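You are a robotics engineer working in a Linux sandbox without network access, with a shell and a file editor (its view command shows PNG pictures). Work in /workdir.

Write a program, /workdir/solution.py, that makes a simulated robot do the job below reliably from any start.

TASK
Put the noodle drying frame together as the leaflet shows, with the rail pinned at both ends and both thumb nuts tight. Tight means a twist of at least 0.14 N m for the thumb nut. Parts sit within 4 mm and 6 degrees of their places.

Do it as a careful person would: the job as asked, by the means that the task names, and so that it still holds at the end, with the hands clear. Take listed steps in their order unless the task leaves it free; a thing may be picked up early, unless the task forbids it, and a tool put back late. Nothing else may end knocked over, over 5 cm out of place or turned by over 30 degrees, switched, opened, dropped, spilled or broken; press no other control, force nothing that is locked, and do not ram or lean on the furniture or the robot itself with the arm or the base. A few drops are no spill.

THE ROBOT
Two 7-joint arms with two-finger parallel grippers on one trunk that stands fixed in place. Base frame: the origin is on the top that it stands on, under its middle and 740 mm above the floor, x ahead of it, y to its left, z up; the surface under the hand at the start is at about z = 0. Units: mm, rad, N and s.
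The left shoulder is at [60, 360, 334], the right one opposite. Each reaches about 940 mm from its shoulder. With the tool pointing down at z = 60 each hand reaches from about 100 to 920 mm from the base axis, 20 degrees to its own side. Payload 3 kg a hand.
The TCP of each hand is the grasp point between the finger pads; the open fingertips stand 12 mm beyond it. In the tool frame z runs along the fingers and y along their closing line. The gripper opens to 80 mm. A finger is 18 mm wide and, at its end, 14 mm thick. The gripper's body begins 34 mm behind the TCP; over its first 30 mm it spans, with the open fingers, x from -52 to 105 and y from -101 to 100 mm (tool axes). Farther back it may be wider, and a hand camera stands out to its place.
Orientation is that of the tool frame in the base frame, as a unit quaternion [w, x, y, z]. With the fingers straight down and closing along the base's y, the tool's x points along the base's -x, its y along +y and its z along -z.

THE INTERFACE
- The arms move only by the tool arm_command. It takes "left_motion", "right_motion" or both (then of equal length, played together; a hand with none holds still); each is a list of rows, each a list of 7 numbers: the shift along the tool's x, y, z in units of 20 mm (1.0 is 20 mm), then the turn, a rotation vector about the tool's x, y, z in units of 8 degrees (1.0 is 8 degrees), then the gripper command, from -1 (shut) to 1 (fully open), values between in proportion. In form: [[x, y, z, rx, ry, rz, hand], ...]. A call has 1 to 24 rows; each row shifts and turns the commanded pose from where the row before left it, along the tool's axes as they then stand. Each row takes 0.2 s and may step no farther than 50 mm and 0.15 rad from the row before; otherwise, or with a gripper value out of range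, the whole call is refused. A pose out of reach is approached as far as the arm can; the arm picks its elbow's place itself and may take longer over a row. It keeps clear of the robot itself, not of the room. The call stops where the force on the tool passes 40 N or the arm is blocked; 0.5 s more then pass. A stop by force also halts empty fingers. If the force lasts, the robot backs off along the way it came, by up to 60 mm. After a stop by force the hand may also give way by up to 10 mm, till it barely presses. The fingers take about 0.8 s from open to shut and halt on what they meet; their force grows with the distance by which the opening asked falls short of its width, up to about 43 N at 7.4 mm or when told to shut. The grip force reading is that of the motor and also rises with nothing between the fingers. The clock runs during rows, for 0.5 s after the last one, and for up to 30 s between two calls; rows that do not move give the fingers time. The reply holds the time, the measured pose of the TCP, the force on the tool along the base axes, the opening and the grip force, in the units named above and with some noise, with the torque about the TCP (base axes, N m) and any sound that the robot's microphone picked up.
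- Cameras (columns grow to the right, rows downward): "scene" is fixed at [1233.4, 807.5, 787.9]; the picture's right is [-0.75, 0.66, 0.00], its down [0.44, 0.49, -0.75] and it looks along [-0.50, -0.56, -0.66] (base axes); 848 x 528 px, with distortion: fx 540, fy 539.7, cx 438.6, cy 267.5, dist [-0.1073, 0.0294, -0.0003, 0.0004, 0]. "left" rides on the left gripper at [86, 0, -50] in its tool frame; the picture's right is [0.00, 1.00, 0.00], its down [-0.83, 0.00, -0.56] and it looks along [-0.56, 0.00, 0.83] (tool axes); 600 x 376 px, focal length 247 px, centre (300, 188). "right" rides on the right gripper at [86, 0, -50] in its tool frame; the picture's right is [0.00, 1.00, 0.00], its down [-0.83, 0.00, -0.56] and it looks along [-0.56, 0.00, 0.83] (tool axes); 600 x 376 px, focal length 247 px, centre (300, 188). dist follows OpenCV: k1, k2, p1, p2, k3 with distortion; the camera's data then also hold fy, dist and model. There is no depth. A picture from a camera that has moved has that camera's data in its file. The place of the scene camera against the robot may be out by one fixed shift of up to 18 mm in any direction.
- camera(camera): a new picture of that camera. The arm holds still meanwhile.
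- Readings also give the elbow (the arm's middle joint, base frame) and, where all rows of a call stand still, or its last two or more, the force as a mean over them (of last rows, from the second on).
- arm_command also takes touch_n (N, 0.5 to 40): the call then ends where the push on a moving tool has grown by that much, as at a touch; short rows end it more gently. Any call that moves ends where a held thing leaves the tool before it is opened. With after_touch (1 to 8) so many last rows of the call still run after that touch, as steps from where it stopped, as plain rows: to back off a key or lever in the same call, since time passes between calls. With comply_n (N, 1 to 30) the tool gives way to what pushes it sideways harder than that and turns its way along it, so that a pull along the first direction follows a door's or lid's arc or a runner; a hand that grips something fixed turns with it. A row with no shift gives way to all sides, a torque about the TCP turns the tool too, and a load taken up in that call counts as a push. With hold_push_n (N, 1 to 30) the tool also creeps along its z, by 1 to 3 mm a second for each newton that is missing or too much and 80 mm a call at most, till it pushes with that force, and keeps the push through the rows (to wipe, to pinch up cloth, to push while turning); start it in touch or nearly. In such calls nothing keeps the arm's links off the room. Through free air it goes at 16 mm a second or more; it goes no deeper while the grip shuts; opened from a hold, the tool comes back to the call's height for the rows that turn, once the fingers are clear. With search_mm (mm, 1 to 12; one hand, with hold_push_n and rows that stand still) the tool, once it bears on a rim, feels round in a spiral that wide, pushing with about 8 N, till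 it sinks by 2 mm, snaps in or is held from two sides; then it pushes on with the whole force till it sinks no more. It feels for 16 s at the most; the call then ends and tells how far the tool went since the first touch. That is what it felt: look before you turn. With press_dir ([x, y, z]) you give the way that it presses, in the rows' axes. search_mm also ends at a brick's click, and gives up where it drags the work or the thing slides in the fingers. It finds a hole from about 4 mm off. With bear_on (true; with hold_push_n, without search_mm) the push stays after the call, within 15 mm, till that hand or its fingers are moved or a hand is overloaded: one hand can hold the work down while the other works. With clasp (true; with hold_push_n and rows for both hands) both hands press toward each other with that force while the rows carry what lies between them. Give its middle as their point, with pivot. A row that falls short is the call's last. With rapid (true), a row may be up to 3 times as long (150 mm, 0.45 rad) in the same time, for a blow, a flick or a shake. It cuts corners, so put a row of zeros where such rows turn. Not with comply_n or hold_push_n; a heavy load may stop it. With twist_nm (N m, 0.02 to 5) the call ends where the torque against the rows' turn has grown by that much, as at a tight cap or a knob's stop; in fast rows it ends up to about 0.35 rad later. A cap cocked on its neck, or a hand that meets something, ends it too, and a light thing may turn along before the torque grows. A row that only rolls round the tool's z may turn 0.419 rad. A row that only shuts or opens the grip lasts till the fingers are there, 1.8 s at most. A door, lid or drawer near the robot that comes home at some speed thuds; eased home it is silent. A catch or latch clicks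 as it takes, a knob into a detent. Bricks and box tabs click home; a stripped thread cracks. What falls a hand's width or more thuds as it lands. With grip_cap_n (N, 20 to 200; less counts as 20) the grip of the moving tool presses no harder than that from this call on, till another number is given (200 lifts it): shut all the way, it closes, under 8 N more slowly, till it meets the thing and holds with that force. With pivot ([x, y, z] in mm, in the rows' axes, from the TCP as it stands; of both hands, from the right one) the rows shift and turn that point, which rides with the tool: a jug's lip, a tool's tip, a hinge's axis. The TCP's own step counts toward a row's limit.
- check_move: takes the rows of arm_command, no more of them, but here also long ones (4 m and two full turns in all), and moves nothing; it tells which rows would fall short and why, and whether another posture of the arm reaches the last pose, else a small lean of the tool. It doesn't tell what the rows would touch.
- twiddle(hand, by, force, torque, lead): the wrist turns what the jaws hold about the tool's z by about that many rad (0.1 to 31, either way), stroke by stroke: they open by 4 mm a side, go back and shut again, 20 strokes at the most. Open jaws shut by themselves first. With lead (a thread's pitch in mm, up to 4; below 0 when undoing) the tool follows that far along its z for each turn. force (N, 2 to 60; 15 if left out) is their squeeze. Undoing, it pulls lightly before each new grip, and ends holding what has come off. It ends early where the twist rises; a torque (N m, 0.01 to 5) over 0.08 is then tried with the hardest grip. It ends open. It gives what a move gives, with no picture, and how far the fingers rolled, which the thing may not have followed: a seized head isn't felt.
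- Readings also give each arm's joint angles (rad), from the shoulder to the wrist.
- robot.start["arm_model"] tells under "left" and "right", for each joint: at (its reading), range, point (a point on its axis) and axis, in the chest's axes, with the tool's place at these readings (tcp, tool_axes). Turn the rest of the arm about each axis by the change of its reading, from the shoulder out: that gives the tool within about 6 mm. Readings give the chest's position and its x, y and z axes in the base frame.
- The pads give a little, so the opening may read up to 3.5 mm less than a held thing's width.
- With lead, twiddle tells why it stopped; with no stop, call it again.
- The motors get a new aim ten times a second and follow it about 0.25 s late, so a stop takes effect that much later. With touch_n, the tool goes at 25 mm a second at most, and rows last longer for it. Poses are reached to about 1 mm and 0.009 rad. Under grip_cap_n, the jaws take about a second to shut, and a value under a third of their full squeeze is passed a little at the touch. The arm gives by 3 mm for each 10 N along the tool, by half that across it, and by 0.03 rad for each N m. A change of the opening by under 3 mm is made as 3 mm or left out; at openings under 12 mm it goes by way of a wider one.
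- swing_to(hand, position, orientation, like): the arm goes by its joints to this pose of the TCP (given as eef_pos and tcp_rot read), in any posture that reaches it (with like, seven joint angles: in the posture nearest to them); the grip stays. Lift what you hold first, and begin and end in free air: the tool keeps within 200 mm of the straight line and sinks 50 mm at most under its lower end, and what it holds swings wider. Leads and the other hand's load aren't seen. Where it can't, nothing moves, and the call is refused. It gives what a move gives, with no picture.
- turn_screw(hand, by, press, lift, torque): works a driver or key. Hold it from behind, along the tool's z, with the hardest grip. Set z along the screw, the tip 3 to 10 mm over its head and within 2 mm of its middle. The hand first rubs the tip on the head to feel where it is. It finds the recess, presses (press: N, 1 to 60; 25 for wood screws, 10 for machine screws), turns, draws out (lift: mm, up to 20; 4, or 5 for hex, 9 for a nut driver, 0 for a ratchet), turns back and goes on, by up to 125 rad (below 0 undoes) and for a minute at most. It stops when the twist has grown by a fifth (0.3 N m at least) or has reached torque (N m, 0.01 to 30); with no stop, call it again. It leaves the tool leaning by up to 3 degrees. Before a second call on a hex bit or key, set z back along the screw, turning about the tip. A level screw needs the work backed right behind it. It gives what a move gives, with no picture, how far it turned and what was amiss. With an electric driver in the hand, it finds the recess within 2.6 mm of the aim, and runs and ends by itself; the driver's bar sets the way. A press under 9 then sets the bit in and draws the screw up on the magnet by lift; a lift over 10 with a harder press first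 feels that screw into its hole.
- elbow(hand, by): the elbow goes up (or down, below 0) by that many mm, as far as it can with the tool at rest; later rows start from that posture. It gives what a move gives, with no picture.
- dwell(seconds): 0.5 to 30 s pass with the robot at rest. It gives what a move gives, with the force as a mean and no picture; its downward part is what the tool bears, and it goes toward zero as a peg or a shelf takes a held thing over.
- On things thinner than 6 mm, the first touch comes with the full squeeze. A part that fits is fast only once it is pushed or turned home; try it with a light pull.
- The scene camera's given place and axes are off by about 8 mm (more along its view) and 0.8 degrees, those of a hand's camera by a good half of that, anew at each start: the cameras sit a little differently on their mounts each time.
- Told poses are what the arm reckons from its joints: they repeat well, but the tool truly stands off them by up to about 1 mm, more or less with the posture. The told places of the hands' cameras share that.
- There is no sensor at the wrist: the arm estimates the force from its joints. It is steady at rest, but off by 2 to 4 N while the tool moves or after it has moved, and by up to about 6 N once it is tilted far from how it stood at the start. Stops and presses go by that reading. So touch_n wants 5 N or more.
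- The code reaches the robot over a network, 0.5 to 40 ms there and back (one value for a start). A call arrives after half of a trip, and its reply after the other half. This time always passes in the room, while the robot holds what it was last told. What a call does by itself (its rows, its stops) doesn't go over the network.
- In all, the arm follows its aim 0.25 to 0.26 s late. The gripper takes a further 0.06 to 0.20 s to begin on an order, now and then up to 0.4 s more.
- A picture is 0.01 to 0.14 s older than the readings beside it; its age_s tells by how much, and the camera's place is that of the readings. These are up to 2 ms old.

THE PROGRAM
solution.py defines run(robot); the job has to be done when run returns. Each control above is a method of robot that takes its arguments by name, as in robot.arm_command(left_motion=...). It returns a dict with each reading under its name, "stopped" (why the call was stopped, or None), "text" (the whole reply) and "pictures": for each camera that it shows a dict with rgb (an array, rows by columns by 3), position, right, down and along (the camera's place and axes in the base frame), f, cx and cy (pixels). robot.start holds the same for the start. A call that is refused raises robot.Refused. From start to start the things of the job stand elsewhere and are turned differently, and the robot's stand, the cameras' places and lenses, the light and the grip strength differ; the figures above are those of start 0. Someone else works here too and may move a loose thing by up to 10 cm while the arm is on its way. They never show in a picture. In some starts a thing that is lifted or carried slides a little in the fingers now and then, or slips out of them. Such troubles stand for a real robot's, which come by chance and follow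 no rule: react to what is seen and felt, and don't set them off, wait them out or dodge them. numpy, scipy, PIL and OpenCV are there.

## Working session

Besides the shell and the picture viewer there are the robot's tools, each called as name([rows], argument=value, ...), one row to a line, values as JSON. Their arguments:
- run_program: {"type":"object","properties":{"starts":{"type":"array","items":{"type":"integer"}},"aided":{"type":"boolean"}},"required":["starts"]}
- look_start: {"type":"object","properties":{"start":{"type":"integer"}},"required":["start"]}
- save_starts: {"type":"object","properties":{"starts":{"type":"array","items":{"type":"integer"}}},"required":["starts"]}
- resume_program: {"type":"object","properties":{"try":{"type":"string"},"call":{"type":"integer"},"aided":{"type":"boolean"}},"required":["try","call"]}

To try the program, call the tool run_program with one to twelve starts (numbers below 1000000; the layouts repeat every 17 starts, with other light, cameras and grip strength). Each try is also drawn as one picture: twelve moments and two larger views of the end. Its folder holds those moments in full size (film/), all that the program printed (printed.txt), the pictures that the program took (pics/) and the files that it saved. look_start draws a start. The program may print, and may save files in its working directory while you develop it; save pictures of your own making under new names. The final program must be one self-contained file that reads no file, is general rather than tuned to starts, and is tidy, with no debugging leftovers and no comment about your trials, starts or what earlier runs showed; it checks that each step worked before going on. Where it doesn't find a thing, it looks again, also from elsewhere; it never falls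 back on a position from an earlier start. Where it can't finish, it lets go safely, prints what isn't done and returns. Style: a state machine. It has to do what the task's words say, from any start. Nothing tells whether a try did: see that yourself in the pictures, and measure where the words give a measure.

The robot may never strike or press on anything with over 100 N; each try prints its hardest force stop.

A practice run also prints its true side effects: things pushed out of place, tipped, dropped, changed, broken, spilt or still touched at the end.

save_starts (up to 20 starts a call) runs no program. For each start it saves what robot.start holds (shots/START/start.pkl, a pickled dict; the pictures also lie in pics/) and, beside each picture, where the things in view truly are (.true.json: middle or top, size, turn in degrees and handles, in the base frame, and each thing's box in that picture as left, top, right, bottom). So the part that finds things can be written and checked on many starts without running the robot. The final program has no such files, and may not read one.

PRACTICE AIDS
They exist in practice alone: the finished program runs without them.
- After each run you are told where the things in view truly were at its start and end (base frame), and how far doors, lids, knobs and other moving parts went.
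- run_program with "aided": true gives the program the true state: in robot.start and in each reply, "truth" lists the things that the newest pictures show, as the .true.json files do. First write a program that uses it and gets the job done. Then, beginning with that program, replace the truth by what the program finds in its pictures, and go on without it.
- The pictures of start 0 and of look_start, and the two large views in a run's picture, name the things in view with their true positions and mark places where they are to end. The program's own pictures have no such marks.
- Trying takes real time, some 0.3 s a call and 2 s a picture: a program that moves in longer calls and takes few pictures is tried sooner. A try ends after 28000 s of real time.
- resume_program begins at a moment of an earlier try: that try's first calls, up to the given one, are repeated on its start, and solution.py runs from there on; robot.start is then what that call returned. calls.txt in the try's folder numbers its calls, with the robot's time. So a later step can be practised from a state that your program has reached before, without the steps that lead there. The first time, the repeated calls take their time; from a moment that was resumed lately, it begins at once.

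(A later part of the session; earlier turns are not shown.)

```bash
cd /workdir && cat src/a_geometry.py src/b_shapes.py src/c_fitting.py
```

```text
import contextlib
import copy
import functools
import itertools
from types import SimpleNamespace

import cv2
import numpy as np
from scipy.optimize import linear_sum_assignment
from scipy.spatial import cKDTree
from scipy.spatial.transform import Rotation

# ----------------------------------------------------------------------------
# Geometry: poses are 4 x 4 matrices, lengths are mm, angles are degrees
# ----------------------------------------------------------------------------

X, Y, Z = np.eye(3)
HANDS = ("left", "right")


def unit(v):
    v = np.asarray(v, float)
    return v / np.maximum(np.linalg.norm(v, axis=-1, keepdims=True), 1e-12)


def length(v):
    return float(np.linalg.norm(v))


def pose(rotation=None, position=(0, 0, 0)):
    T = np.eye(4)
    if rotation is not None:
        T[:3, :3] = rotation
    T[:3, 3] = position
    return T


def shift(x, y=None, z=None):
    return pose(None, x if y is None else (x, y, z))


def spin(vector):
    """Rotation matrix of a rotation vector in radians."""
    return cv2.Rodrigues(np.asarray(vector, float))[0]


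def spin_of(R):
    """Rotation vector in radians of a rotation matrix or pose."""
    return Rotation.from_matrix(R[:3, :3]).as_rotvec()


def turn(axis, degrees):
    return pose(spin(unit(axis) * np.radians(degrees)))


def about(point, T):
    """The motion T carried out about a point instead of the origin."""
    return shift(point) @ T @ shift(-np.asarray(point, float))


def inverse(T):
    return pose(T[:3, :3].T, -T[:3, :3].T @ T[:3, 3])


def carry(T, points):
    return np.asarray(points, float) @ T[:3, :3].T + T[:3, 3]


def angle_between(a, b):
    return float(np.degrees(np.arccos(np.clip(unit(a) @ unit(b), -1, 1))))


def apart(A, B):
    """Distance and angle between two poses."""
    return length(A[:3, 3] - B[:3, 3]), np.degrees(length(spin_of(inverse(A) @ B)))


def blend(A, B, s):
    R = A[:3, :3] @ spin(s * spin_of(inverse(A) @ B))
    return pose(R, (1 - s) * A[:3, 3] + s * B[:3, 3])


def heading(v):
    return float(np.degrees(np.arctan2(v[1], v[0])))


def levelled(T):
    """The pose set flat on the table."""
    return shift(*T[:2, 3], 0) @ turn(Z, heading(T[:3, 0]))


def aligned(a, b):
    """The smallest turn that takes the direction a into b."""
    axis = np.cross(unit(a), unit(b))
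    return turn(axis, angle_between(a, b)) if length(axis) > 1e-9 else pose()


class Boxes:
    """Oriented boxes: poses (..., n, 4, 4) of their middles, half sizes (n, 3) and
    the radii (n) by which they are padded all round."""

    def __init__(self, poses=(), halves=(), radii=0.0):
        self.poses = np.asarray(poses, float) if len(poses) else np.zeros((0, 4, 4))
        self.halves = np.asarray(halves, float).reshape(-1, 3)
        self.radii = np.zeros(len(self.halves)) + radii

    def __len__(self):
        return len(self.halves)

    @classmethod
    def spanning(cls, *spans, rounded=0.0):
        """From ((x0, x1), (y0, y1), (z0, z1)) ranges."""
        spans = np.array(spans, float)
        halves = np.abs(np.diff(spans, axis=2)[..., 0]) / 2
        return cls([shift(s.mean(1)) for s in spans], halves - rounded, rounded)

    @classmethod
    def capsule(cls, a, b, radius):
        a, b = np.asarray(a, float), np.asarray(b, float)
        way = (b - a) * (1 if b[2] >= a[2] else -1)
        return cls([shift((a + b) / 2) @ aligned(Z, way)], [(0, 0, length(way) / 2)], radius)

    @classmethod
    def joined(cls, groups):
        groups = [g for g in groups if len(g)]
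        if not groups:
            return cls()
        return cls(np.concatenate([g.poses for g in groups], axis=-3),
                   np.concatenate([g.halves for g in groups]), np.concatenate([g.radii for g in groups]))

    def moved(self, T):
        return Boxes(T[..., None, :, :] @ self.poses, self.halves, self.radii)

    def grown(self, by):
        return Boxes(self.poses, self.halves, self.radii + by)

    def hide(self, points, eye):
        """Which of the points are hidden from the eye by these boxes."""
        if not len(self) or not len(points):
            return np.zeros(len(points), bool)
        R, c, half = self.poses[:, :3, :3], self.poses[:, :3, 3], self.halves + self.radii[:, None]
        middle = points.mean(0)
        way = middle - eye
        s = np.clip((c - eye) @ way / (way @ way), 0, 1)
        reach = np.linalg.norm(points - middle, axis=1).max() + np.linalg.norm(half, axis=1)
        near = np.linalg.norm(eye + s[:, None] * way - c, axis=1) < reach
        R, c, half = R[near], c[near], half[near, None]
        start = (eye - c)[:, None] @ R
        step = (points - eye) @ R
        step = np.where(np.abs(step) < 1e-9, 1e-9, step)
        a, b = (-half - start) / step, (half - start) / step
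        enter, leave = np.minimum(a, b).max(2), np.maximum(a, b).min(2)
        return ((enter < leave) & (enter > 0) & (enter < 1)).any(0)

    def gaps(self, other, limit=40.0):
        """Least separation of each of these boxes from the others, at most limit."""
        poses = self.poses.reshape(-1, 4, 4)
        result = np.full(len(poses), float(limit))
        if not len(self) or not len(other):
            return result.reshape(self.poses.shape[:-2])
        index = np.arange(len(poses)) % len(self)
        halves, radii = self.halves[index], self.radii[index]
        reach = np.linalg.norm(halves, axis=1) + radii + limit
        for T, half, radius in zip(other.poses, other.halves, other.radii):
            offset = (poses[:, :3, 3] - T[:3, 3]) @ T[:3, :3]
            outside = np.sign(offset) * np.maximum(np.abs(offset) - half, 0)
            i = np.flatnonzero(np.einsum("nk,nk->n", outside, outside) < (reach + radius) ** 2)
            if not len(i):
                continue
            A = poses[i, :3, :3].transpose(0, 2, 1) @ T[:3, :3]
            B = np.broadcast_to(np.eye(3), A.shape)
            crossed = np.cross(A[:, :, None], B[:, None]).reshape(-1, 9, 3)
            axes = np.concatenate([A, B, crossed, outside[i, None]], axis=1)
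            norms = np.linalg.norm(axes, axis=2)
            gap = (np.abs(axes @ offset[i, :, None])[..., 0] - np.abs(axes) @ half
                   - (np.abs(axes @ A.transpose(0, 2, 1)) @ halves[i, :, None])[..., 0])
            gap = np.where(norms > 1e-3, gap / np.maximum(norms, 1e-3), -np.inf).max(1)
            result[i] = np.minimum(result[i], gap - radii[i] - radius)
        return result.reshape(self.poses.shape[:-2])
# ----------------------------------------------------------------------------
# Models of the parts, each in the axes that it has in the finished frame:
# x along the plank, y across it, z up
# ----------------------------------------------------------------------------

PLANK_TOP = 28.0
POST_X = 116.0           # middle of each upright from the middle of the plank
TENON = 25.0             # length of an upright's lower tenon
WINDOW = 70.0            # height of the rail's window over the lower shoulder
SHOULDER = 170.0         # height of the upper shoulder over the lower one
NECK_TOP = 190.0         # end of the upper tenon
STUD_TOP = 207.0
RAIL_END = 152.0
PIN_X = 134.0
SHANK = 28.0
ARM_TOP = 22.0
NOTCHES = (-92.0, -62.0, -32.0, 32.0, 62.0, 92.0)
NOTCH_FLOOR = 12.7
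ROD_RADIUS = 6.0
NUT_TOP = 16.0


class Shape:
    """Edges to be matched with pictures, and boxes that stand for the solid."""

    STEP = 2.5

    def __init__(self, kind, colour):
        self.kind, self.colour = kind, colour
        self.edges = np.zeros((0, 14))   # point, tangent, both face normals, convex, smooth
        self.lathes = []
        self.solid = Boxes()             # lies within the part: what hides things
        self.hull = Boxes()              # encloses the part: what the robot avoids

    def edge(self, a, b, n1, n2, convex=True):
        a, b = np.asarray(a, float), np.asarray(b, float)
        count = max(1, int(length(b - a) / self.STEP) - 1)
        s = np.linspace(0, 1, count + 2)[1:-1, None]
        rest = np.tile(np.r_[unit(b - a), unit(n1), unit(n2), convex, False], (count, 1))
        self.edges = np.vstack([self.edges, np.hstack([a + s * (b - a), rest])])

    def prism(self, outline, axes, low, high, hole=False):
        """An anticlockwise outline in the first two axes, drawn out along the third."""
        u, v, w = np.array(axes, float)
        outline = np.array(outline[::-1] if hole else outline, float)
        sides = np.roll(outline, -1, 0) - outline
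        points = outline[:, :1] * u + outline[:, 1:] * v
        normals = unit(sides[:, 1:] * u - sides[:, :1] * v)
        for k, a in enumerate(points):
            b = points[(k + 1) % len(points)]
            self.edge(a + low * w, b + low * w, normals[k], -w)
            self.edge(a + high * w, b + high * w, normals[k], w)
            convex = sides[k - 1, 0] * sides[k, 1] > sides[k - 1, 1] * sides[k, 0]
            self.edge(a + low * w, a + high * w, normals[k - 1], normals[k], convex)

    def ring(self, T, radius, before, after, convex=True, smooth=False):
        """A circle about T's z between two faces with (radial, axial) normals."""
        a = np.linspace(0, 2 * np.pi, max(16, int(radius * 3.5)), endpoint=False)
        out = np.c_[np.cos(a), np.sin(a), 0 * a] @ T[:3, :3].T
        axis = T[:3, 2]
        rows = np.hstack([T[:3, 3] + radius * out, np.cross(axis, out),
                          before[0] * out + before[1] * axis, after[0] * out + after[1] * axis,
                          np.tile([convex, smooth], (len(a), 1))])
        self.edges = np.vstack([self.edges, rows])

    def lathe(self, profile, T=pose()):
        """A (radius, height) profile, from the bottom up, turned about T's z."""
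        profile = np.array(profile, float)
        sides = unit(np.diff(profile, axis=0))
        normals = np.c_[sides[:, 1], -sides[:, 0]]
        for k in range(1, len(sides)):
            convex = sides[k - 1, 0] * sides[k, 1] > sides[k - 1, 1] * sides[k, 0]
            self.ring(T @ shift(0, 0, profile[k, 1]), profile[k, 0], normals[k - 1], normals[k], convex,
                      smooth=sides[k - 1] @ sides[k] > 0.8)
        for (r0, h0), (r1, h1), normal in zip(profile, profile[1:], normals):
            if h1 - h0 > 1.5:
                self.lathes.append((T, r0, h0, r1, h1, normal))
                r = min(r0, r1)
                core = Boxes.spanning(*[((-a * r, a * r), (-b * r, b * r), (h0, h1))
                                        for a, b in ((.92, .38), (.7, .7), (.38, .92))])
                self.solid = Boxes.joined([self.solid, core.moved(T)])

    def fill(self, *spans):
        self.solid = Boxes.joined([self.solid, Boxes.spanning(*spans)])

    @functools.cache
    def inner_points(self):
        """Points spread evenly through the solid."""
        random, volumes = np.random.default_rng(0), self.solid.halves.prod(1)
        boxes = random.choice(len(volumes), 160, p=volumes / volumes.sum())
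        return np.array([carry(self.solid.poses[k], random.uniform(-0.95, 0.95, 3) * self.solid.halves[k])
                         for k in boxes])

    def middle(self):
        return (self.edges[:, :3].min(0) + self.edges[:, :3].max(0)) / 2

    def outline(self, eye):
        """Points, tangents, outward directions, convexity and whether they are on
        the silhouette, of the edges that face an eye (given in the part's axes)."""
        e = self.edges
        sight = eye - e[:, :3]
        front1, front2 = (sight * e[:, 6:9]).sum(1) > 0, (sight * e[:, 9:12]).sum(1) > 0
        keep = np.select([e[:, 13] > 0, e[:, 12] > 0], [front1 ^ front2, front1 | front2], front1 & front2)
        rows = [np.c_[e[:, :6], unit(e[:, 6:9] + e[:, 9:12]), e[:, 12], front1 ^ front2][keep]]
        for T, r0, h0, r1, h1, (radial, axial) in self.lathes:
            local = carry(inverse(T), eye)
            cosine = (r0 * radial - axial * (local[2] - h0)) / (radial * np.hypot(*local[:2]) + 1e-9)
            if abs(cosine) >= 1:
                continue
            for a in np.arctan2(local[1], local[0]) + np.array([-1, 1]) * np.arccos(cosine):
                out, axis = T[:3, :3] @ (np.cos(a), np.sin(a), 0), T[:3, 2]
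                start, end = (T[:3, 3] + r * out + h * axis for r, h in ((r0, h0), (r1, h1)))
                count = max(1, int((h1 - h0) / 2) - 1)
                s = np.linspace(0, 1, count + 2)[1:-1, None]
                rest = np.r_[unit(end - start), radial * out + axial * axis, 1, 1]
                rows.append(np.hstack([start + s * (end - start), np.tile(rest, (count, 1))]))
        rows = np.vstack(rows)
        return rows[:, :3], rows[:, 3:6], rows[:, 6:9], rows[:, 9] > 0, rows[:, 10] > 0


def rectangle(half_u, half_v, u=0.0, v=0.0):
    return [(u - half_u, v - half_v), (u + half_u, v - half_v),
            (u + half_u, v + half_v), (u - half_u, v + half_v)]


def mirrored(half_outline):
    return list(half_outline) + [(-u, v) for u, v in half_outline[::-1]]


def both(half):
    return -half, half


def plank_shape():
    s = Shape("plank", "brown")
    s.prism(rectangle(150, 60), (X, Y, Z), 0, PLANK_TOP)
    for side in both(1):
        s.prism(rectangle(8.5, 15.5, side * POST_X), (X, Y, Z), 0, PLANK_TOP, hole=True)
        s.fill((both(150), (side * 15.5, side * 60), (0, PLANK_TOP)),
               ((side * (POST_X + 8.5), side * 150), both(60), (0, PLANK_TOP)))
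    s.fill((both(POST_X - 8.5), both(60), (0, PLANK_TOP)))
    s.hull = Boxes.spanning((both(150), both(60), (0, PLANK_TOP)))
    return s


def upright_shape():
    s, half = Shape("upright", "pale"), 10.6
    s.prism(mirrored([(15, -TENON), (15, 0), (23, 0), (23, SHOULDER), (10, SHOULDER), (10, NECK_TOP)]),
            (Y, Z, X), -8, 8)
    s.prism(rectangle(half, half, 0, WINDOW), (Y, Z, X), -8, 8, hole=True)
    s.lathe([(3, NECK_TOP), (3, STUD_TOP), (0, STUD_TOP)])
    tenons = (both(8), both(15), (-TENON, 0)), (both(8), both(10), (SHOULDER, NECK_TOP))
    s.fill((both(8), both(23), (0, WINDOW - half)), (both(8), both(23), (WINDOW + half, SHOULDER)),
           (both(8), (half, 23), (0, SHOULDER)), (both(8), (-23, -half), (0, SHOULDER)), *tenons)
    s.hull = Boxes.spanning((both(8), both(23), (0, SHOULDER)), *tenons,
                            (both(3), both(3), (NECK_TOP, STUD_TOP)))
    return s


def rail_shape():
    s, body, tip = Shape("rail", "brown"), RAIL_END - 4, 8.4
    for a, b in itertools.product(both(1), both(1)):
        s.edge((-body, 10 * a, 10 * b), (body, 10 * a, 10 * b), a * Y, b * Z)
        for u, v in ((Y, Z), (Z, Y)):
            taper = b * u + 0.4 * a * X
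            for x, half, neighbour in ((RAIL_END, tip, a * X), (body, 10, b * u)):
                middle = a * x * X + half * b * u
                s.edge(middle - half * v, middle + half * v, neighbour, taper)
        s.ring(shift(a * PIN_X, 0, 10 * b), 4.6, (0, b), (0, b))
    s.fill((both(body), both(10), both(10)), (both(RAIL_END), both(tip), both(tip)))
    s.hull = Boxes.spanning((both(RAIL_END), both(10), both(10)))
    return s
< truncated lines 352-384 >
...TOP)))
    return s


def rod_shape():
    s = Shape("rod", "pale")
    s.lathe([(0, -150), (ROD_RADIUS, -150), (ROD_RADIUS, 150), (0, 150)], turn(Y, 90))
    s.hull = Boxes.spanning((both(150), both(ROD_RADIUS), both(ROD_RADIUS)))
    return s


def block_shape():
    s = Shape("block", "blue")
    s.prism(rectangle(50, 20), (X, Y, Z), 0, 30)
    for side in both(1):
        s.ring(shift(side * 25, 0, 30), 5, (0, 1), (0, 1))
    s.fill((both(50), both(20), (0, 30)))
    s.hull = s.solid
    return s


def leaflet_shape():
    """The origin is the middle of the sheet's lower edge; the print faces along x."""
    s, lean = Shape("leaflet", "paper"), turn(Y, -30)
    sheet = carry(lean, [(0, y, z) for y, z in rectangle(210, 150, 0, 150)])
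    for a, b in zip(sheet, np.roll(sheet, -1, 0)):
        out = np.cross(b - a, lean[:3, 0])
        s.edge(a, b, lean[:3, 0] + 1e-5 * out, -lean[:3, 0] + 1e-5 * out)
    s.solid = Boxes.spanning(((-2, -0.5), both(209), (1, 299))).moved(lean)
    s.hull = Boxes.joined([Boxes.spanning(((-12, 0), both(210), (0, 300))).moved(lean),
                           Boxes.spanning(((-185, 0), both(210), (0, 6)),
                                          ((-185, -110), both(210), (0, 190)))])
    return s


SHAPES = {s.kind: s for s in (plank_shape(), upright_shape(), rail_shape(), arm_shape(), pin_shape(),
                              nut_shape(), rod_shape(), block_shape(), leaflet_shape())}


class Node:
    """A pose relative to a parent: the room (None), another node or a hand's name."""

    def __init__(self, local, parent=None):
        self.local, self.parent = local, parent
        self.anchor = None      # the middle of its leeway, if that is not where it was last seen

    def attach(self, parent, local):
        self.parent, self.local, self.anchor = parent, local, local if parent else None

    def chain(self, tools):
        parent = tools[self.parent] if isinstance(self.parent, str) else self.parent
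        return [self] + (parent.chain(tools) if parent else [])

    def rides_on(self, other):
        return isinstance(self.parent, Node) and (self.parent is other or self.parent.rides_on(other))

    def world(self, tools=None):
        T = np.eye(4)
        for node in self.chain(tools):
            T = node.local @ T
        return T


class Part(Node):
    def __init__(self, kind, local, parent=None):
        super().__init__(local, parent)
        self.kind, self.shape = kind, SHAPES[kind]
# ----------------------------------------------------------------------------
# Fitting the models to pictures
# ----------------------------------------------------------------------------

def camera_pose(picture):
    axes = np.array([picture["right"], picture["down"], picture["along"]], float).T
    u, _, v = np.linalg.svd(axes)
    return pose(u @ v, picture["position"])


def sample(image, pixels):
    """Interpolated values of an image at pixel positions of any shape."""
    flat = np.asarray(pixels, np.float32).reshape(-1, 2)
    padded = np.pad(flat, ((0, -len(flat) % 256 or 256), (0, 0))).reshape(-1, 256, 2)
    values = cv2.remap(image, padded, None, cv2.INTER_LINEAR, borderMode=cv2.BORDER_CONSTANT)
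    return values.reshape(-1, *image.shape[2:])[:len(flat)].reshape(*np.shape(pixels)[:-1], *image.shape[2:])


class View:
    """A picture with its camera, the hands' poses at that time and the robot's bulk."""

    def __init__(self, picture, mount, tools, bulk):
        self.rgb = np.asarray(picture["rgb"])[..., :3]
        self.mount, self.tools, self.bulk = mount, tools, bulk
        self.focal = np.array([picture["f"], picture.get("fy", picture["f"])], float)
        self.centre = np.array([picture["cx"], picture["cy"]], float) - 0.5
        self.distortion = np.array(picture.get("dist", np.zeros(5)), float)
        self.size = np.array(self.rgb.shape[1::-1])
        self.smooth = cv2.GaussianBlur(self.rgb.astype(np.float32), (0, 0), 0.6)
        self.table_colour = None
        self.cache = {}

    @property
    def camera(self):
        return self.mount.world(self.tools)

    def project(self, points, camera=None):
        """Pixels of points; those outside the field of view land far off the picture."""
        local = carry(inverse(self.camera if camera is None else camera), points)
        n = local[..., :2] / np.maximum(local[..., 2:], 1e-3)
        r2 = (n * n).sum(-1, keepdims=True)
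        if self.distortion.any():
            k1, k2, p1, p2, k3 = self.distortion
            a, b, r2 = n[..., :1], n[..., 1:], np.minimum(r2, 1.6)
            n = n * (1 + r2 * (k1 + r2 * (k2 + r2 * k3))) + np.concatenate(
                [2 * p1 * a * b + p2 * (r2 + 2 * a * a), p1 * (r2 + 2 * b * b) + 2 * p2 * a * b], -1)
        return np.clip(n * self.focal + self.centre, -9000, 9000)

    def inside(self, pixels, border=3):
        return ((pixels > border) & (pixels < self.size - 1 - border)).all(-1)

    def edge_field(self, blur):
        """The picture's edges as vectors at twice their angle, spread over blur pixels."""
        level = max(0, round(2 * np.log2(blur)))
        if level not in self.cache:
            gx, gy = (cv2.Sobel(self.smooth, cv2.CV_32F, *order, scale=1 / 8) for order in ((1, 0), (0, 1)))
            field = np.dstack([(gx * gx - gy * gy).sum(2), (2 * gx * gy).sum(2)])
            field /= (np.linalg.norm(field, axis=2) + (self.smooth.mean(2) + 20) / 2.5)[..., None]
            self.cache[level] = cv2.GaussianBlur(field, (0, 0), 2 ** (level / 2)) * 2 ** (level / 2)
        return self.cache[level]

    def visible_edges(self, part, others):
        """The part's edge points that this view should show, with their places in it."""
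        T, camera = part.world(self.tools), self.camera
        eye = carry(inverse(T), camera[:3, 3])
        points, tangents, outward, convex, rim = part.shape.outline(eye)
        pixels = self.project(carry(T, points), camera)
        keep = self.inside(pixels)
        keep[keep] = ~part.shape.solid.grown(-0.1).hide(points[keep] + 0.25 * outward[keep], eye)
        screens = Boxes.joined([self.bulk] + [o.shape.solid.grown(0.7).moved(o.world(self.tools))
                                              for o in others if o is not part])
        keep[keep] = ~screens.hide(carry(T, points[keep]), camera[:3, 3])
        points, tangents, outward, pixels = points[keep], tangents[keep], outward[keep], pixels[keep]
        along = self.project(carry(T, points + tangents), camera) - pixels
        normals = unit(along)[:, ::-1] * (1, -1)
        away = self.project(carry(T, points + outward), camera) - pixels
        normals *= np.where((normals * away).sum(1) < 0, -1, 1)[:, None]
        weights = np.clip(np.linalg.norm(along, axis=1) * Shape.STEP / 5, 0.05, 1)
        return SimpleNamespace(points=points, pixels=pixels, normals=normals, weights=weights,
                               convex=convex[keep], rim=rim[keep])

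    def match(self, part, others, reach):
        """For each clear model edge point, the picture's edge within reach (pixels)."""
        e = self.visible_edges(part, others)
        keep = e.convex.copy()
        if len(e.points) > 1:
            i, j = cKDTree(e.pixels).query_pairs(6, output_type="ndarray").T
            across = np.abs(((e.pixels[i] - e.pixels[j]) * e.normals[i]).sum(1))
            twins = (across > 0.5) & (across < 2.6) & (np.abs((e.normals[i] * e.normals[j]).sum(1)) > 0.985)
            keep[i[twins]] = keep[j[twins]] = False
        points, pixels, normals = e.points[keep], e.pixels[keep], e.normals[keep]
        offsets = np.arange(-reach - 1.5, reach + 1.51, 0.5)
        line = pixels[:, None] + offsets[None, :, None] * normals[:, None]
        sideways = (normals[:, ::-1] * (1, -1))[:, None]
        profile = sum(sample(self.smooth, line + k * sideways) for k in (-1.5, -0.5, 0.5, 1.5)) / 4
        slope = np.linalg.norm(profile[:, 2:] - profile[:, :-2], axis=2)
        slope /= np.sqrt((profile[:, 1:-1].mean(2) + 20) / 120)
        middle, offsets = slope[:, 1:-1], offsets[2:-2]
        peaks = (middle >= slope[:, :-2]) & (middle > slope[:, 2:]) & (middle > 4)
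        merit = peaks * np.sqrt(np.minimum(middle, 40)) * np.exp(-0.5 * (offsets / reach) ** 2)
        rows, best = np.arange(len(points)), merit.argmax(1)
        low, top, high = (slope[rows, best + k] for k in range(3))
        found = offsets[best] + 0.25 * (high - low) / np.maximum(2 * top - low - high, 1e-3)
        hit = merit[rows, best] > 0
        return SimpleNamespace(view=self, part=part, points=points, normals=normals, hit=hit,
                               targets=pixels + np.where(hit, found, 0)[:, None] * normals,
                               errors=np.where(hit, found, np.inf), weights=e.weights[keep],
                               trust=hit * e.weights[keep] * np.minimum(top / 12, 1))


def pivot_of(node):
    """The point that a node turns about when it is corrected, in its parent's axes."""
    if not isinstance(node, Part) or isinstance(node.parent, Part):
        return node.local[:3, 3].copy()
    return np.zeros(3) if isinstance(node.parent, str) else carry(node.local, node.shape.middle())


def search(views, part, others, spans):
    """Tries the part, with all that rides on it, all over the spans (three lengths, three
    angles, either way) and leaves it where its edges lie best on those of the views."""
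    group = [part] + [other for other in others if other.rides_on(part)]
    squares = (carry(part.local, part.shape.edges[:, :3]) - pivot_of(part)) ** 2
    scale = np.r_[1, 1, 1, np.radians(np.sqrt((squares.sum(1, keepdims=True) - squares).max(0)))]
    spans = np.array(spans) * scale
    step = 2.0
    while np.prod(2 * np.floor(spans / step + 0.3) + 1) > 2500:
        step *= 1.2
    while True:
        grid = np.array(list(itertools.product(*[np.arange(-n, n + 1) for n in np.floor(spans / step + 0.3)])))
        grid = grid * step / scale
        turns, pivot = Rotation.from_rotvec(grid[:, 3:], degrees=True).as_matrix(), pivot_of(part)
        score = -1e-6 * (grid ** 2).sum(1)
        for view in views:
            to_parent, edges = part.local @ inverse(part.world(view.tools)), []
            for member in group:
                e = view.visible_edges(member, [part, *others])
                points = carry(to_parent @ member.world(view.tools), e.points)
                edges.append(np.c_[points, e.normals, e.weights][e.convex])
            edges = np.vstack(edges)
            if len(edges) < 4:
                continue
            every, camera = len(edges) // 130 + 1, to_parent @ view.camera
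            points, (nx, ny, weights) = edges[::every, :3], edges[::every, 3:].T
            pixels = view.project((points - pivot) @ turns.transpose(0, 2, 1) + pivot + grid[:, None, :3], camera)
            distance = length(points.mean(0) - camera[:3, 3])
            field = sample(view.edge_field(0.55 * step * view.focal[0] / distance), pixels)
            score += (field * np.c_[nx * nx - ny * ny, 2 * nx * ny]).sum(2) @ weights * every
        best = score.argmax()
        part.local = about(pivot, pose(turns[best], grid[best, :3])) @ part.local
        if step <= 2.0:
            return
        spans, step = np.minimum(spans, 1.2 * step), max(step / 2.4, 2.0)


def search_in(axes, views, part, others, spans):
    """The same for a loose part, with the spans given in other axes than the room's."""
    part.attach(Node(axes), inverse(axes) @ part.local)
    search(views, part, others, spans)
    part.attach(None, part.world())


def twist_rows(node, pivot, tools, points, gradients):
    """How residuals change with a node's shift and turn in its parent's axes."""
    parent = node.world(tools) @ inverse(node.local)
    g = gradients @ parent[:3, :3]
    return np.hstack([g, np.cross(carry(inverse(parent), points) - pivot, g)])


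class Agreement:
    """How much of the parts' edges a fit has met in the pictures."""

    def __init__(self, matches):
        self.matches = matches

    def expected(self, *parts):
        return sum(m.weights.sum() for m in self.matches if m.part in parts)

    def amount(self, *parts):
        return sum(m.weights[np.abs(m.errors) < 1.0].sum() for m in self.matches if m.part in parts)

    def share(self, *parts):
        return self.amount(*parts) / max(self.expected(*parts), 1e-6)

    def under(self, share, *parts):
        """Whether the parts should show well and less than this share of them does."""
        return self.expected(*parts) > 12 and self.share(*parts) < share


def fit(views, parts, free, others=(), reaches=(4, 2.5, 1.5), given=None):
    """Moves the free nodes till the parts' edges lie on those in the views.

    free gives for each node how far it may be off: three lengths and three angles,
    in its parent's axes. Edges are matched anew within each of the reaches (pixels),
    unless matches are given."""
    nodes = list(free)
    slot = {node: slice(6 * k, 6 * k + 6) for k, node in enumerate(nodes)}
    first = {node: node.local if node.anchor is None else node.anchor for node in nodes}
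    pivot = {node: pivot_of(node) for node in nodes}
    stiffness = np.concatenate([np.r_[s[:3], np.radians(s[3:])] for s in free.values()]) ** -2.0
    screens = list(parts) + [o for o in others if o not in parts]
    for reach in reaches:
        matches = given or [view.match(part, screens, reach) for view in views for part in parts]
        for scale in (reach / 2, reach / 3, reach / 4):
            H, b = np.diag(stiffness), np.zeros(len(stiffness))
            for node in nodes:
                moved = node.local @ inverse(first[node])
                b[slot[node]] = np.r_[carry(moved, pivot[node]) - pivot[node], spin_of(moved)]
            b *= stiffness
            for m in matches:
                if not m.hit.any():
                    continue
                view, camera = m.view, m.view.camera
                points = carry(m.part.world(view.tools), m.points)
                local = carry(inverse(camera), points)
                errors = ((view.project(points, camera) - m.targets) * m.normals).sum(1)
                g = m.normals * view.focal / local[:, 2:]
                g = np.c_[g, -(g * local[:, :2]).sum(1) / local[:, 2]] @ camera[:3, :3].T
                J = np.zeros((len(points), len(b)))
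                for sign, owner in ((1, m.part), (-1, view.mount)):
                    for node in owner.chain(view.tools):
                        if node in slot:
                            J[:, slot[node]] += sign * twist_rows(node, pivot[node], view.tools, points, g)
                w = m.trust / (1 + (errors / scale) ** 2) / 0.8 ** 2
                H += J.T @ (J * w[:, None])
                b += J.T @ (w * errors)
            step = -np.linalg.solve(H, b)
            for node in nodes:
                s = step[slot[node]]
                node.local = about(pivot[node], pose(spin(s[3:]), s[:3])) @ node.local
    return Agreement(matches)
```

```bash
cd /workdir && cat src/d_finding.py src/e_arm.py
```

```text
# ----------------------------------------------------------------------------
# Finding things in pictures
# ----------------------------------------------------------------------------

# Ranges of redness, blueness and brightness (see colour_logs), each less the table's
COLOURS = {
    "table": ((-0.2, 0.17), (-0.15, 0.13), (-1.3, 1.0)),
    "brown": ((0.45, 1.0), (-0.27, 0.2), (-1.9, 0.3)),
    "pale": ((0.25, 0.7), (-0.29, 0.04), (-0.9, 1.0)),
    "red": ((0.72, 3.0), (0.24, 2.0), (-2.7, 0.2)),
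    "brass": ((0.08, 0.8), (-2.0, -0.23), (-1.6, 1.2)),
    "blue": ((-0.4, 0.3), (0.15, 1.0), (-2.2, 0.0)),
}
WOOD = {"brown", "pale"}

# How each kind of thing can lie, the usual ways first
RESTS = {
    "plank": [pose()],
    "upright": [shift(0, 0, 8) @ turn(Y, 90) @ shift(0, 0, -85), shift(0, 0, 23) @ turn(X, 90) @ shift(0, 0, -85)],
    "rail": [shift(0, 0, 10), shift(0, 0, 10) @ turn(X, 90)],
    "arm": [pose(), shift(0, 0, 14) @ turn(Y, 90) @ shift(0, 0, -11), shift(0, 0, ARM_TOP) @ turn(Y, 180)],
    "pin": [shift(0, 0, SHANK + 1), shift(0, 0, 9) @ turn(Y, 90), shift(0, 0, 20) @ turn(Y, 180)],
    "nut": [pose(), shift(0, 0, 12.4) @ turn(Y, 90) @ shift(0, 0, -8), shift(0, 0, NUT_TOP) @ turn(Y, 180)],
    "rod": [shift(0, 0, 16), shift(0, 0, ROD_RADIUS), shift(0, 0, PLANK_TOP + SHOULDER + ARM_TOP + 2)],
    "block": [pose()],
}
FLAT = (8, 8, 0.06, 0.03, 0.03, 4)     # leeway of a thing that lies on the table
ROUGH = (10, 10, 10, 0.8, 0.8, 4)      # the same, as an uncorrected camera sees it
ASKEW = (5, 5, 5, 6, 6, 4)             # leeway of a thing that has fallen on others
CONVINCING = 0.63                      # least merit of a thing that counts as seen


def colour_logs(view):
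    red, green, blue = np.log(view.smooth + 4).transpose(2, 0, 1)
    return np.dstack([red - green, blue + red / 2 - 1.5 * green, green])


def table_colour(view):
    """The commonest blue-green colour in a view."""
    logs = colour_logs(view)[::3, ::3].reshape(-1, 3)
    logs = logs[(logs[:, 0] < -0.05) & (logs[:, 1] < -0.05) & (logs[:, 1] > -0.45)]
    return np.median(logs, axis=0) if len(logs) > 2000 else None


def colour_map(view, colour):
    """How well each pixel fits a colour, from 0 to 1."""
    if colour not in view.cache:
        logs = colour_logs(view) - view.table_colour
        low, high = np.array(COLOURS[colour]).T
        depth = np.minimum(logs - low, high - logs) / (0.08, 0.08, 0.3)
        view.cache[colour] = np.clip(depth.min(2) + 0.5, 0, 1).astype(np.float32)
    return view.cache[colour]


def corners(boxes):
    signs = np.array(list(itertools.product(both(1), repeat=3)))
    return np.array([carry(T, signs * (half + radius))
                     for T, half, radius in zip(boxes.poses, boxes.halves, boxes.radii)]).reshape(-1, 8, 3)


def silhouette(view, boxes):
    """The pixels that boxes cover."""
    mask, camera = np.zeros(view.rgb.shape[:2], np.uint8), view.camera
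    for box in corners(boxes):
        depth = carry(inverse(camera), box)[:, 2]
        if depth.max() > 10:
            front, back = box[depth > 10], box[depth <= 10]
            a, b = depth[depth > 10, None], depth[None, depth <= 10]
            cut = front[:, None] + ((a - 10) / (a - b))[..., None] * (back[None] - front[:, None])
            pixels = view.project(np.vstack([front, cut.reshape(-1, 3)]), camera)
            cv2.fillConvexPoly(mask, cv2.convexHull(np.round(pixels).astype(np.int32)), 1)
    return mask


def ground(region, cell, height=0.0):
    """A grid of points over ((x0, x1), (y0, y1)), indexed by y and x."""
    x, y = np.meshgrid(*[np.arange(low, high, cell) for low, high in region])
    return np.dstack([x, y, np.full_like(x, height)])


def guesses(view, shape, rest, region, known, count):
    """Poses within a region at which a patch of the thing's colour has its outline."""
    box = corners(shape.hull.moved(rest))
    if shape.kind == "pin" and abs(rest[2, 2]) > 0.5:
        box = box[1:]
    low, high = box.min((0, 1)), box.max((0, 1))
    size = (high - low)[:2].max()
    cell = 2.0 if size < 100 else 3.0
    reach = int((np.abs([low[:2], high[:2]]).max() * 1.15 + 30) / cell)
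    points = ground([(a - reach * cell, b + reach * cell) for a, b in region], cell, (low[2] + high[2]) / 2)
    pixels = view.project(points)
    alike = [p.shape.solid.grown(2).moved(p.world(view.tools)) for p in known
             if p.kind == "leaflet" or p.shape.colour == shape.colour or WOOD >= {p.shape.colour, shape.colour}]
    hidden = silhouette(view, Boxes.joined([view.bulk] + alike))
    seen = sample(1 - hidden.astype(np.float32), pixels)
    patch = sample(colour_map(view, shape.colour), pixels) * seen
    sight = view.camera[:3, 3] - points[patch > 0.5].mean(0) if (patch > 0.5).any() else Z
    smear = min(length(sight[:2]) / max(sight[2], 1), 1.5) * (high[2] - low[2]) / 2
    round_about = size < 30 and abs(rest[2, 2]) > 0.5
    best, yaws = None, None
    for yaw in [0] if round_about else np.arange(0, 360 if shape.kind == "pin" else 180, min(1300 / size, 30)):
        inner = np.zeros((2 * reach + 1,) * 2, np.uint8)
        for b in box:
            outline = carry(turn(Z, yaw), b)[:, :2] / cell + reach
            cv2.fillConvexPoly(inner, cv2.convexHull(np.round(outline * 16).astype(np.int32)), 1, shift=4)
        away = cv2.distanceTransform(1 - inner, cv2.DIST_L2, 3) * cell
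        halo = (away > smear + 1) & (away < smear + 10)
        template = (inner / inner.sum() - 1.0 * halo / halo.sum()).astype(np.float32)
        score = cv2.matchTemplate(patch, template, cv2.TM_CCORR)
        score = cv2.GaussianBlur(score, (0, 0), 1.0)
        if best is None:
            best, yaws = score, np.zeros(score.shape)
        else:
            yaws[score > best] = yaw
            best = np.maximum(best, score)
    found = []
    spacing = int(max((high - low)[:2].min() / 2, 12) / cell) * 2 + 1
    peaks = np.argwhere((best >= cv2.dilate(best, np.ones((spacing, spacing), np.uint8))) & (best > 0.25))
    for row, column in sorted(peaks.tolist(), key=lambda p: -best[p[0], p[1]])[:count]:
        x, y, _ = points[row + reach, column + reach]
        found.append((best[row, column], shift(x, y, 0) @ turn(Z, yaws[row, column]) @ rest))
    return found


def leaflet_guess(views, region):
    """The pose at which the leaflet's outline has the table outside it and none inside."""
    edges = SHAPES["leaflet"].edges[::16]
    outward = unit(edges[:, 6:9] + edges[:, 9:12])
    yaws = np.arange(-40, 41, 5)
    for cell in (24, 8, 3):
        spots = ground(region, cell).reshape(-1, 1, 3)
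        scores = np.zeros((len(yaws), len(spots)))
        for (k, yaw), view in itertools.product(enumerate(yaws), views):
            out, inner = (view.project(spots + carry(turn(Z, yaw), edges[:, :3] + s * cell * outward)) for s in (1, -1))
            table = colour_map(view, "table")
            scores[k] += ((sample(table, out) - 1.5 * sample(table, inner)) * view.inside(inner)).sum(1)
        k, spot = np.unravel_index(scores.argmax(), scores.shape)
        region = [(middle - 2 * cell, middle + 2 * cell) for middle in spots[spot, 0, :2]]
        best = shift(spots[spot, 0]) @ turn(Z, yaws[k])
        yaws = yaws[k] + np.arange(-3, 4) * cell / 14
    return best


def find_leaflet(views):
    """The leaflet, if its outline is borne out by one of the views."""
    guess = leaflet_guess(views, ((100, 800), both(600)))
    for view in views:
        seen = Part("leaflet", guess)
        search([view], seen, [], (16, 16, 10, 0, 0, 2))
        result = fit([view], [seen], {seen: ROUGH})
        if result.share(seen) > 0.8 and result.amount(seen) > 35:
            return Part("leaflet", guess)
    return None


def colour_fit(views, part, others):
    """How much of the part's bulk shows its colour, less what spills over its outline
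    (0 to 1), and the largest share of the part that one view shows."""
    filled, spilt, shown = [np.zeros(0)], [np.zeros(1)], 0.0
    for view in views:
        T, eye = part.world(view.tools), view.camera[:3, 3]
        near = [o.shape.solid.grown(1).moved(o.world(view.tools)) for o in others if o is not part]
        points = carry(T, part.shape.inner_points())
        pixels = view.project(points)
        clear = view.inside(pixels)
        clear[clear] = ~Boxes.joined([view.bulk] + near).hide(points[clear], eye)
        if clear.mean() < 0.15:
            continue
        shown, colour = max(shown, clear.mean()), colour_map(view, part.shape.colour)
        filled.append(sample(colour, pixels[clear]))
        e = view.visible_edges(part, others)
        beside = (e.pixels + e.normals * (2 + 2.5 * view.focal[0] / length(T[:3, 3] - eye)))[e.rim]
        taken = silhouette(view, Boxes.joined(near + [part.shape.solid.moved(T)]))
        spilt.append(sample(colour, beside[sample(taken, beside) == 0]))
    filled = np.concatenate(filled)
    return filled.sum() / max(len(filled), 1) * (1 - np.concatenate(spilt).mean()), shown


def merit(views, part, others, leeway):
    """Fits a part to the views and tells how convincing it is there, from 0 to 1."""
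    share = fit(views, [part], {part: leeway}, others).share(part)
    return float(np.sqrt(share * colour_fit(views, part, others)[0]))


def askew(views, view, part, others):
    """A part that one view shows, tried at all heights and slants: how convincing it is then, and the part."""
    part, middle = Part(part.kind, part.local), carry(part.local, part.shape.middle())
    sight, along = unit(middle - view.camera[:3, 3]), np.ptp(part.shape.edges[:, :3], axis=0).argmax()
    part.local = shift(sight * 14 / sight[2]) @ part.local
    axes = aligned(-Z, sight) @ turn(Z, heading(part.local[:3, along]))
    search_in(axes, views, part, others, (6, 6, 26, 0 if part.kind in ("rod", "pin") else 24, 18, 3))
    score = merit(views, part, others, ASKEW)
    depth = -carry(part.local, part.shape.edges[:, :3])[:, 2].min()
    return score - 0.06 if depth < 3 else 0.0, part


def find(kind, views, known, region, count=1, rests=None, leeway=FLAT):
    """Up to count things of a kind that the hands' cameras show within a region, the most convincing
    first. Unless it is told how they lie, they may lie in any way, also askew on other things."""
    shape, trials = SHAPES[kind], []
    doubt = {"plank": 45, "pin": 8, "nut": 8, "rod": 10}.get(kind, 16)
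    spans = (doubt, doubt, leeway[2], 0, 0, {"pin": 15, "nut": 15, "rod": 2.5}.get(kind, 5))
    for rest in rests or RESTS[kind]:
        seeds = [(score, T, view) for view in views if view.mount.parent
                 for score, T in guesses(view, shape, rest, region, known, count + 2)]
        tried = []
        for _, T, view in sorted(seeds, key=lambda seed: -seed[0]):
            if len(tried) > 2 * count + 2 or any(length(T[:3, 3] - t[:3, 3]) < 7 for t in tried):
                continue
            tried.append(T)
            for flip in (0, 180) if kind in ("upright", "arm", "nut") and abs(rest[2, 2]) < 0.5 else (0,):
                part = Part(kind, T @ inverse(rest) @ turn(Z, flip) @ rest)
                search([view], part, known, spans)
                if not rests and colour_fit([view], part, known)[0] > 0.35:
                    trials.append(askew(views, view, part, known))
                trials.append((merit(views, part, known, leeway), part))
    found, solid = [], [other for other in known if (kind, other.kind) != ("pin", "block")]
    for score, part in sorted(trials, key=lambda trial: -trial[0]):
        part.score = score
        taken = Boxes.joined([other.shape.solid.moved(other.world(views[0].tools)) for other in solid + found])
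        if score > CONVINCING and shape.solid.moved(part.local).gaps(taken).min() > -4:
            found.append(part)
    if 0 < len(found) < count:
        found += find(kind, views, known + found, region, count - len(found), rests, leeway)
    return found[:count]


def around(T, radius):
    return [(middle - radius, middle + radius) for middle in T[:2, 3]]


def calibrate(views, plank, others):
    """Corrects the cameras' mounts so that all views agree about the plank."""
    matches = []
    for view in views:
        seen = Part("plank", plank.local)
        doubt = 10 + 0.075 * apart(view.camera, plank.local)[0]
        search_in(view.camera, [view], seen, others, (doubt, doubt, 20, 0, 0, 2))
        result = fit([view], [seen], {seen: ROUGH}, others, (5, 4, 2.5, 1.5))
        if result.share(seen) > 0.7:
            result.matches[0].part = plank
            matches += result.matches
    if matches:
        fit(views, [plank], {plank: FLAT, **camera_leeway(views)}, others, (40, 12, 4, 1.5), matches)
    return {m.view for m in matches}


def camera_leeway(views):
    free = {}
    for view in views:
        if view.mount.parent:
            free[view.mount] = (6, 6, 6, 0.6, 0.6, 0.6)
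            free[view.tools[view.mount.parent]] = (0.5, 0.5, 0.5, 0.08, 0.08, 0.08)
        else:
            free[view.mount] = (15, 15, 15, 0.9, 0.9, 0.9)
    return free
# ----------------------------------------------------------------------------
# The arms: kinematics, bulk and paths
# ----------------------------------------------------------------------------

DOWN = pose(np.diag([-1.0, 1.0, -1.0]))
OPEN = 80.0


def fingers(opening):
    g = opening / 2
    return Boxes.spanning(*[(both(x), (side * (g + y0), side * (g + y1)), z) for side in both(1)
                            for x, y0, y1, z in ((9, 0, 14, (-6, 12)), (10, 6, 20, (-16, -6)),
                                                 (10.5, 11, 26, (-36, -16)))])


def palm(hand):
    """The hand without its fingers, padded by the room that it is to be given."""
    knob = (-48, 48 if hand == "left" else -48, -130)
    return Boxes.joined([
        Boxes.spanning((both(20), both(102), (-120, -34)), rounded=6),
        Boxes.spanning(((-52, -28), both(16), (-82, -45))),
        Boxes([shift(87, 0, -66) @ turn(Y, -34)], [(14, 14, 14)]),
        Boxes.capsule((20, 0, -92), (80, 0, -72), 7),
        Boxes.spanning((both(44), both(44), (-185, -95)), rounded=28),
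        Boxes.capsule((0, 0, -134), knob, 26)]).grown(3)


class Arm:
    LEVERS = np.array([800, 800, 500, 600, 330, 330, 200.0])

    def __init__(self, start, hand):
        model = start["arm_model"][hand]
        chest = pose(np.array(start["chest axes"], float).T, start["chest position"])
        self.hand = hand
        self.rest = np.array(model["at"], float)
        self.low, self.high = np.array(model["range"], float).T
        self.points = carry(chest, model["point"])
        self.axes = unit(np.array(model["axis"], float) @ chest[:3, :3].T)
        self.crosses = np.array([np.cross(np.eye(3), a) for a in self.axes])
        self.tool = chest @ pose(Rotation.from_matrix(np.array(model["tool_axes"]).T).as_matrix(), model["tcp"])
        self.palm = palm(hand)
        self.links = self.link_capsules()
        self.base = Boxes.capsule(self.points[0], self.points[0] * (1, 1, 0), 100)
        self.random = np.random.default_rng(0)

    def link_capsules(self):
        """(joint, capsules) of the links, as they stand at the model's own readings."""
        shoulder, _, upper, elbow, wrist, _, flange = self.points
        up, forward = unit(upper - shoulder), -self.axes[4] * np.sign(self.axes[4] @ (elbow - wrist))
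        tool_z = self.tool[:3, 2]
        out = unit(flange - wrist - tool_z * ((flange - wrist) @ tool_z))
        mirror = -1 if self.hand == "left" else 1
        side = mirror * np.cross(out, tool_z)
        hinge = mirror * np.cross(unit(elbow - upper), -up)
        head = wrist + 88 * out
        layout = [(1, shoulder, upper - 90 * up, 64),
                  (2, upper - 90 * up, elbow + 45 * hinge, 62), (2, elbow - 60 * hinge, elbow + 60 * hinge, 58),
                  (3, elbow - 45 * hinge, wrist - 290 * forward, 60),
                  (4, wrist - 290 * forward, wrist - 200 * forward + 10 * side, 57),
                  (4, wrist - 190 * forward + 40 * side, wrist - 90 * forward + 85 * side, 44),
                  (4, wrist - 90 * forward + 85 * side, wrist + 85 * side, 46),
                  (4, wrist - 5 * side, wrist + 80 * side, 54),
                  (5, wrist, head - 10 * tool_z, 52), (5, head + 10 * tool_z, head - 38 * tool_z, 48)]
        return [(joint, Boxes.capsule(a, b, radius + 8)) for joint, a, b, radius in layout]

    def motions(self, q):
        """How each link has moved from the model's posture: (..., 7, 4, 4)."""
        angle = (np.asarray(q, float) - self.rest)[..., None, None]
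        R = np.eye(3) + np.sin(angle) * self.crosses + (1 - np.cos(angle)) * (self.crosses @ self.crosses)
        G = np.zeros(R.shape[:-2] + (4, 4))
        G[..., :3, :3], G[..., 3, 3] = R, 1
        G[..., :3, 3] = self.points - (R @ self.points[..., None])[..., 0]
        for j in range(1, 7):
            G[..., j, :, :] = G[..., j - 1, :, :] @ G[..., j, :, :]
        return G

    def forward(self, q):
        return self.motions(q)[..., 6, :, :] @ self.tool

    def jacobian(self, q):
        """The tool's poses and Jacobians, with lengths in units of 300 mm."""
        G = self.motions(q)
        T = G[:, 6] @ self.tool
        axes = (G[..., :3, :3] @ self.axes[..., None])[..., 0]
        points = (G[..., :3, :3] @ self.points[..., None])[..., 0] + G[..., :3, 3]
        J = np.concatenate([np.cross(axes, T[:, None, :3, 3] - points) / 300, axes], axis=2)
        return T, J.transpose(0, 2, 1)

    def solve(self, targets, q, rounds):
        """Joint angles for the target poses, found from q, and which of them were reached."""
        q, busy = q.copy(), np.arange(len(q))
        for _ in range(rounds):
            T, J = self.jacobian(q[busy])
            turned = Rotation.from_matrix(targets[busy, :3, :3] @ T[:, :3, :3].transpose(0, 2, 1))
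            error = np.hstack([(targets[busy, :3, 3] - T[:, :3, 3]) / 300, turned.as_rotvec()])
            size = np.linalg.norm(error, axis=1)
            far = size > 1e-3
            busy, J, error, size = busy[far], J[far], error[far], size[far, None, None]
            if not len(busy):
                break
            damped = J @ J.transpose(0, 2, 1) + np.eye(6) * (1e-4 + 0.05 * np.minimum(size, 1))
            step = (J.transpose(0, 2, 1) @ np.linalg.solve(damped, error[..., None]))[..., 0]
            step /= np.maximum(np.abs(step).max(1, keepdims=True) / 0.5, 1)
            q[busy] = np.clip(q[busy] + step, self.low + 0.05, self.high - 0.05)
        reached = np.ones(len(q), bool)
        reached[busy] = False
        return q, reached

    def seeds(self, targets, count):
        way = targets[:, :2, 3] - self.points[0, :2]
        bearing = np.arctan2(way[:, 1], way[:, 0]) * self.axes[0, 2]
        q = np.tile([0, 0.5, 0, 1.8, 0, 0.8, 0], (len(targets), count, 1))
        swivel = self.random.uniform(-1, 1, count)
        q[..., 0], q[..., 2] = bearing[:, None] - 0.8 * swivel, swivel
        q[..., 4] = self.random.permutation(np.linspace(-2.2, 2.2, count))
        q[..., 6] = self.random.permutation(np.linspace(self.low[6] + 0.6, self.high[6] - 0.6, count))
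        return q

    def link_bulk(self, q):
        G = self.motions(q)
        return Boxes.joined([boxes.moved(G[..., joint, :, :]) for joint, boxes in self.links])

    def hand_bulk(self, opening, load=Boxes()):
        return Boxes.joined([self.palm, fingers(opening), load])

    def bulk(self, q, hand_bulk):
        return Boxes.joined([self.link_bulk(q), hand_bulk.moved(self.forward(q))])

    def strain(self, q):
        """How awkward postures are: near a joint's limit, stretched out or near singular."""
        room = np.minimum(q - self.low, self.high - q)
        J = self.jacobian(q)[1]
        agility = np.sqrt(np.maximum(np.linalg.eigvalsh(J @ J.transpose(0, 2, 1))[:, 0], 0))
        cost = (12 * (np.maximum(0.55 - room, 0) ** 2).sum(1) + 4 * np.maximum(1.1 - q[:, 3], 0) ** 2
                + 0.25 * q[:, 2] ** 2 + 0.05 * q[:, 4] ** 2 + 40 * np.maximum(0.25 - agility, 0) ** 2)
        return np.where((room.min(1) < 0.15) | (q[:, 3] < 0.68) | (agility < 0.05), np.inf, cost)

    def postures(self, routes, obstacles, near=None, tries=14):
        """For routes (n, waypoints, 4, 4) of the tool: the cost of the best way to
        follow each (inf if there is none) and its joint angles at the waypoints."""
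        count, steps = routes.shape[:2]
        seeds = self.seeds(routes[:, 0], tries)
        if near is not None:
            seeds[:, 0] = near
        owner = np.repeat(np.arange(count), tries)
        q, cost = np.zeros((len(owner), steps, 7)), np.zeros(len(owner))
        alive, last = np.arange(len(owner)), seeds.reshape(-1, 7)
        for k in range(steps):
            if not len(alive):
                break
            found, reached = self.solve(routes[owner[alive], k], last, 15 if k else 35)
            if k:
                reached &= np.abs(found - last).max(1) < 0.9
            alive, last = alive[reached], found[reached]
            if len(alive):
                cost[alive] = np.maximum(cost[alive], self.strain(last))
                fine = np.isfinite(cost[alive])
                alive, last = alive[fine], last[fine]
                q[alive, k] = last
        total = np.full(len(owner), np.inf)
        if len(alive):
            gap = self.link_bulk(q[alive]).gaps(obstacles, 35).min((1, 2))
            total[alive] = np.where(gap > 0, cost[alive] + (1 - gap / 35) ** 2 * 1.5, np.inf)
            if near is not None:
                total[alive] += 0.04 * ((q[alive, 0] - near) ** 2).sum(1)
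        best = total.reshape(count, tries).argmin(1) + np.arange(count) * tries
        return total[best], q[best]

    def path(self, start, goal, hand_bulk, obstacles, over=None, margin=16.0):
        """Joint waypoints from start to goal that keep clear of the obstacles, or None.
        If it easily can, the tool stays over the area ((x0, x1), (y0, y1))."""
        levers = self.LEVERS + np.linalg.norm(hand_bulk.poses[:, :3, 3], axis=1).max() * (np.arange(7) > 3) * 0.5

        def gaps(q):
            bulk = self.bulk(q, hand_bulk)
            gap = bulk.gaps(obstacles, margin)
            own = len(self.links)
            gap[:, own:] = np.minimum(gap[:, own:], hand_bulk.moved(self.forward(q)).gaps(self.base, margin))
            return gap

        ends = gaps(np.array([start, goal]))
        places = self.forward(np.array([start, goal]))[:, :3, 3]

        def free(a, b, area=None):
            q = np.linspace(a, b, int(length((b - a) * levers) / 14) + 2)
            if area is not None:
                track, bounds = self.forward(q)[:, :2, 3], np.vstack([places[:, :2], np.transpose(area)])
                if (track < bounds.min(0) - 10).any() or (track > bounds.max(0) + 10).any():
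                    return False
            need = np.minimum(margin, np.minimum(*[
                gap + 0.08 * np.maximum(np.linalg.norm((q - end) * levers, axis=1, keepdims=True) - 10, 0)
                for gap, end in zip(ends, (start, goal))])) - 0.5
            return all((gaps(q[k::4]) >= need[k::4]).all() for k in range(min(4, len(q))))

        def via(share, level, straight):
            """The posture so far along the way, at least this high, and over the straight line if asked."""
            q = start + share * (goal - start)
            T = self.forward(q)
            rise = max(level - T[2, 3], 0)
            spot = np.r_[(places[0] + share * (places[1] - places[0]))[:2], level] if straight else T[:3, 3] + rise * Z
            found, reached = self.solve(pose(T[:3, :3], spot)[None], q[None], 25)
            return found[0] if reached[0] else q + (0, -rise / 700, 0, 0, 0, 0, 0)

        def shortened(points, area=None):
            result, k = [points[0]], 0
            while k < len(points) - 1:
                k = next(j for j in range(len(points) - 1, k, -1) if j == k + 1 or free(points[k], points[j], area))
                result.append(points[k])
            return result

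        top = places[:, 2].max()
        for area in [None] if over is None else [over, None]:
            if free(start, goal, area):
                return [start, goal]
            for level in (top, *(h for h in (120, 200, 280, 360, 440) if h > top + 20)):
                shares = (0, 0.5, 1) if area is None else (0, 0.25, 0.5, 0.75, 1)
                points = [start, *(via(share, level, area is not None) for share in shares), goal]
                if all(free(*leg, area) for leg in zip(points, points[1:])):
                    return shortened(points, area)
        trees = [[start]], [[goal]]
        for k in range(400):
            aim = np.clip(start + (goal - start) * self.random.random() + self.random.normal(0, 0.6, 7),
                          self.low + 0.2, self.high - 0.2)
            grown, other = trees[k % 2], trees[1 - k % 2]
            branch = min(grown, key=lambda b: length((b[-1] - aim) * levers))
            step = aim - branch[-1]
            aim = branch[-1] + step * min(1, self.random.uniform(60, 400) / length(step * levers))
            if free(branch[-1], aim):
                grown.append(branch + [aim])
                meeting = min(other, key=lambda b: length((b[-1] - aim) * levers))
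                if free(aim, meeting[-1]):
                    points = grown[-1] + meeting[::-1]
                    return shortened(points[::-1] if k % 2 else points)
        return None
```

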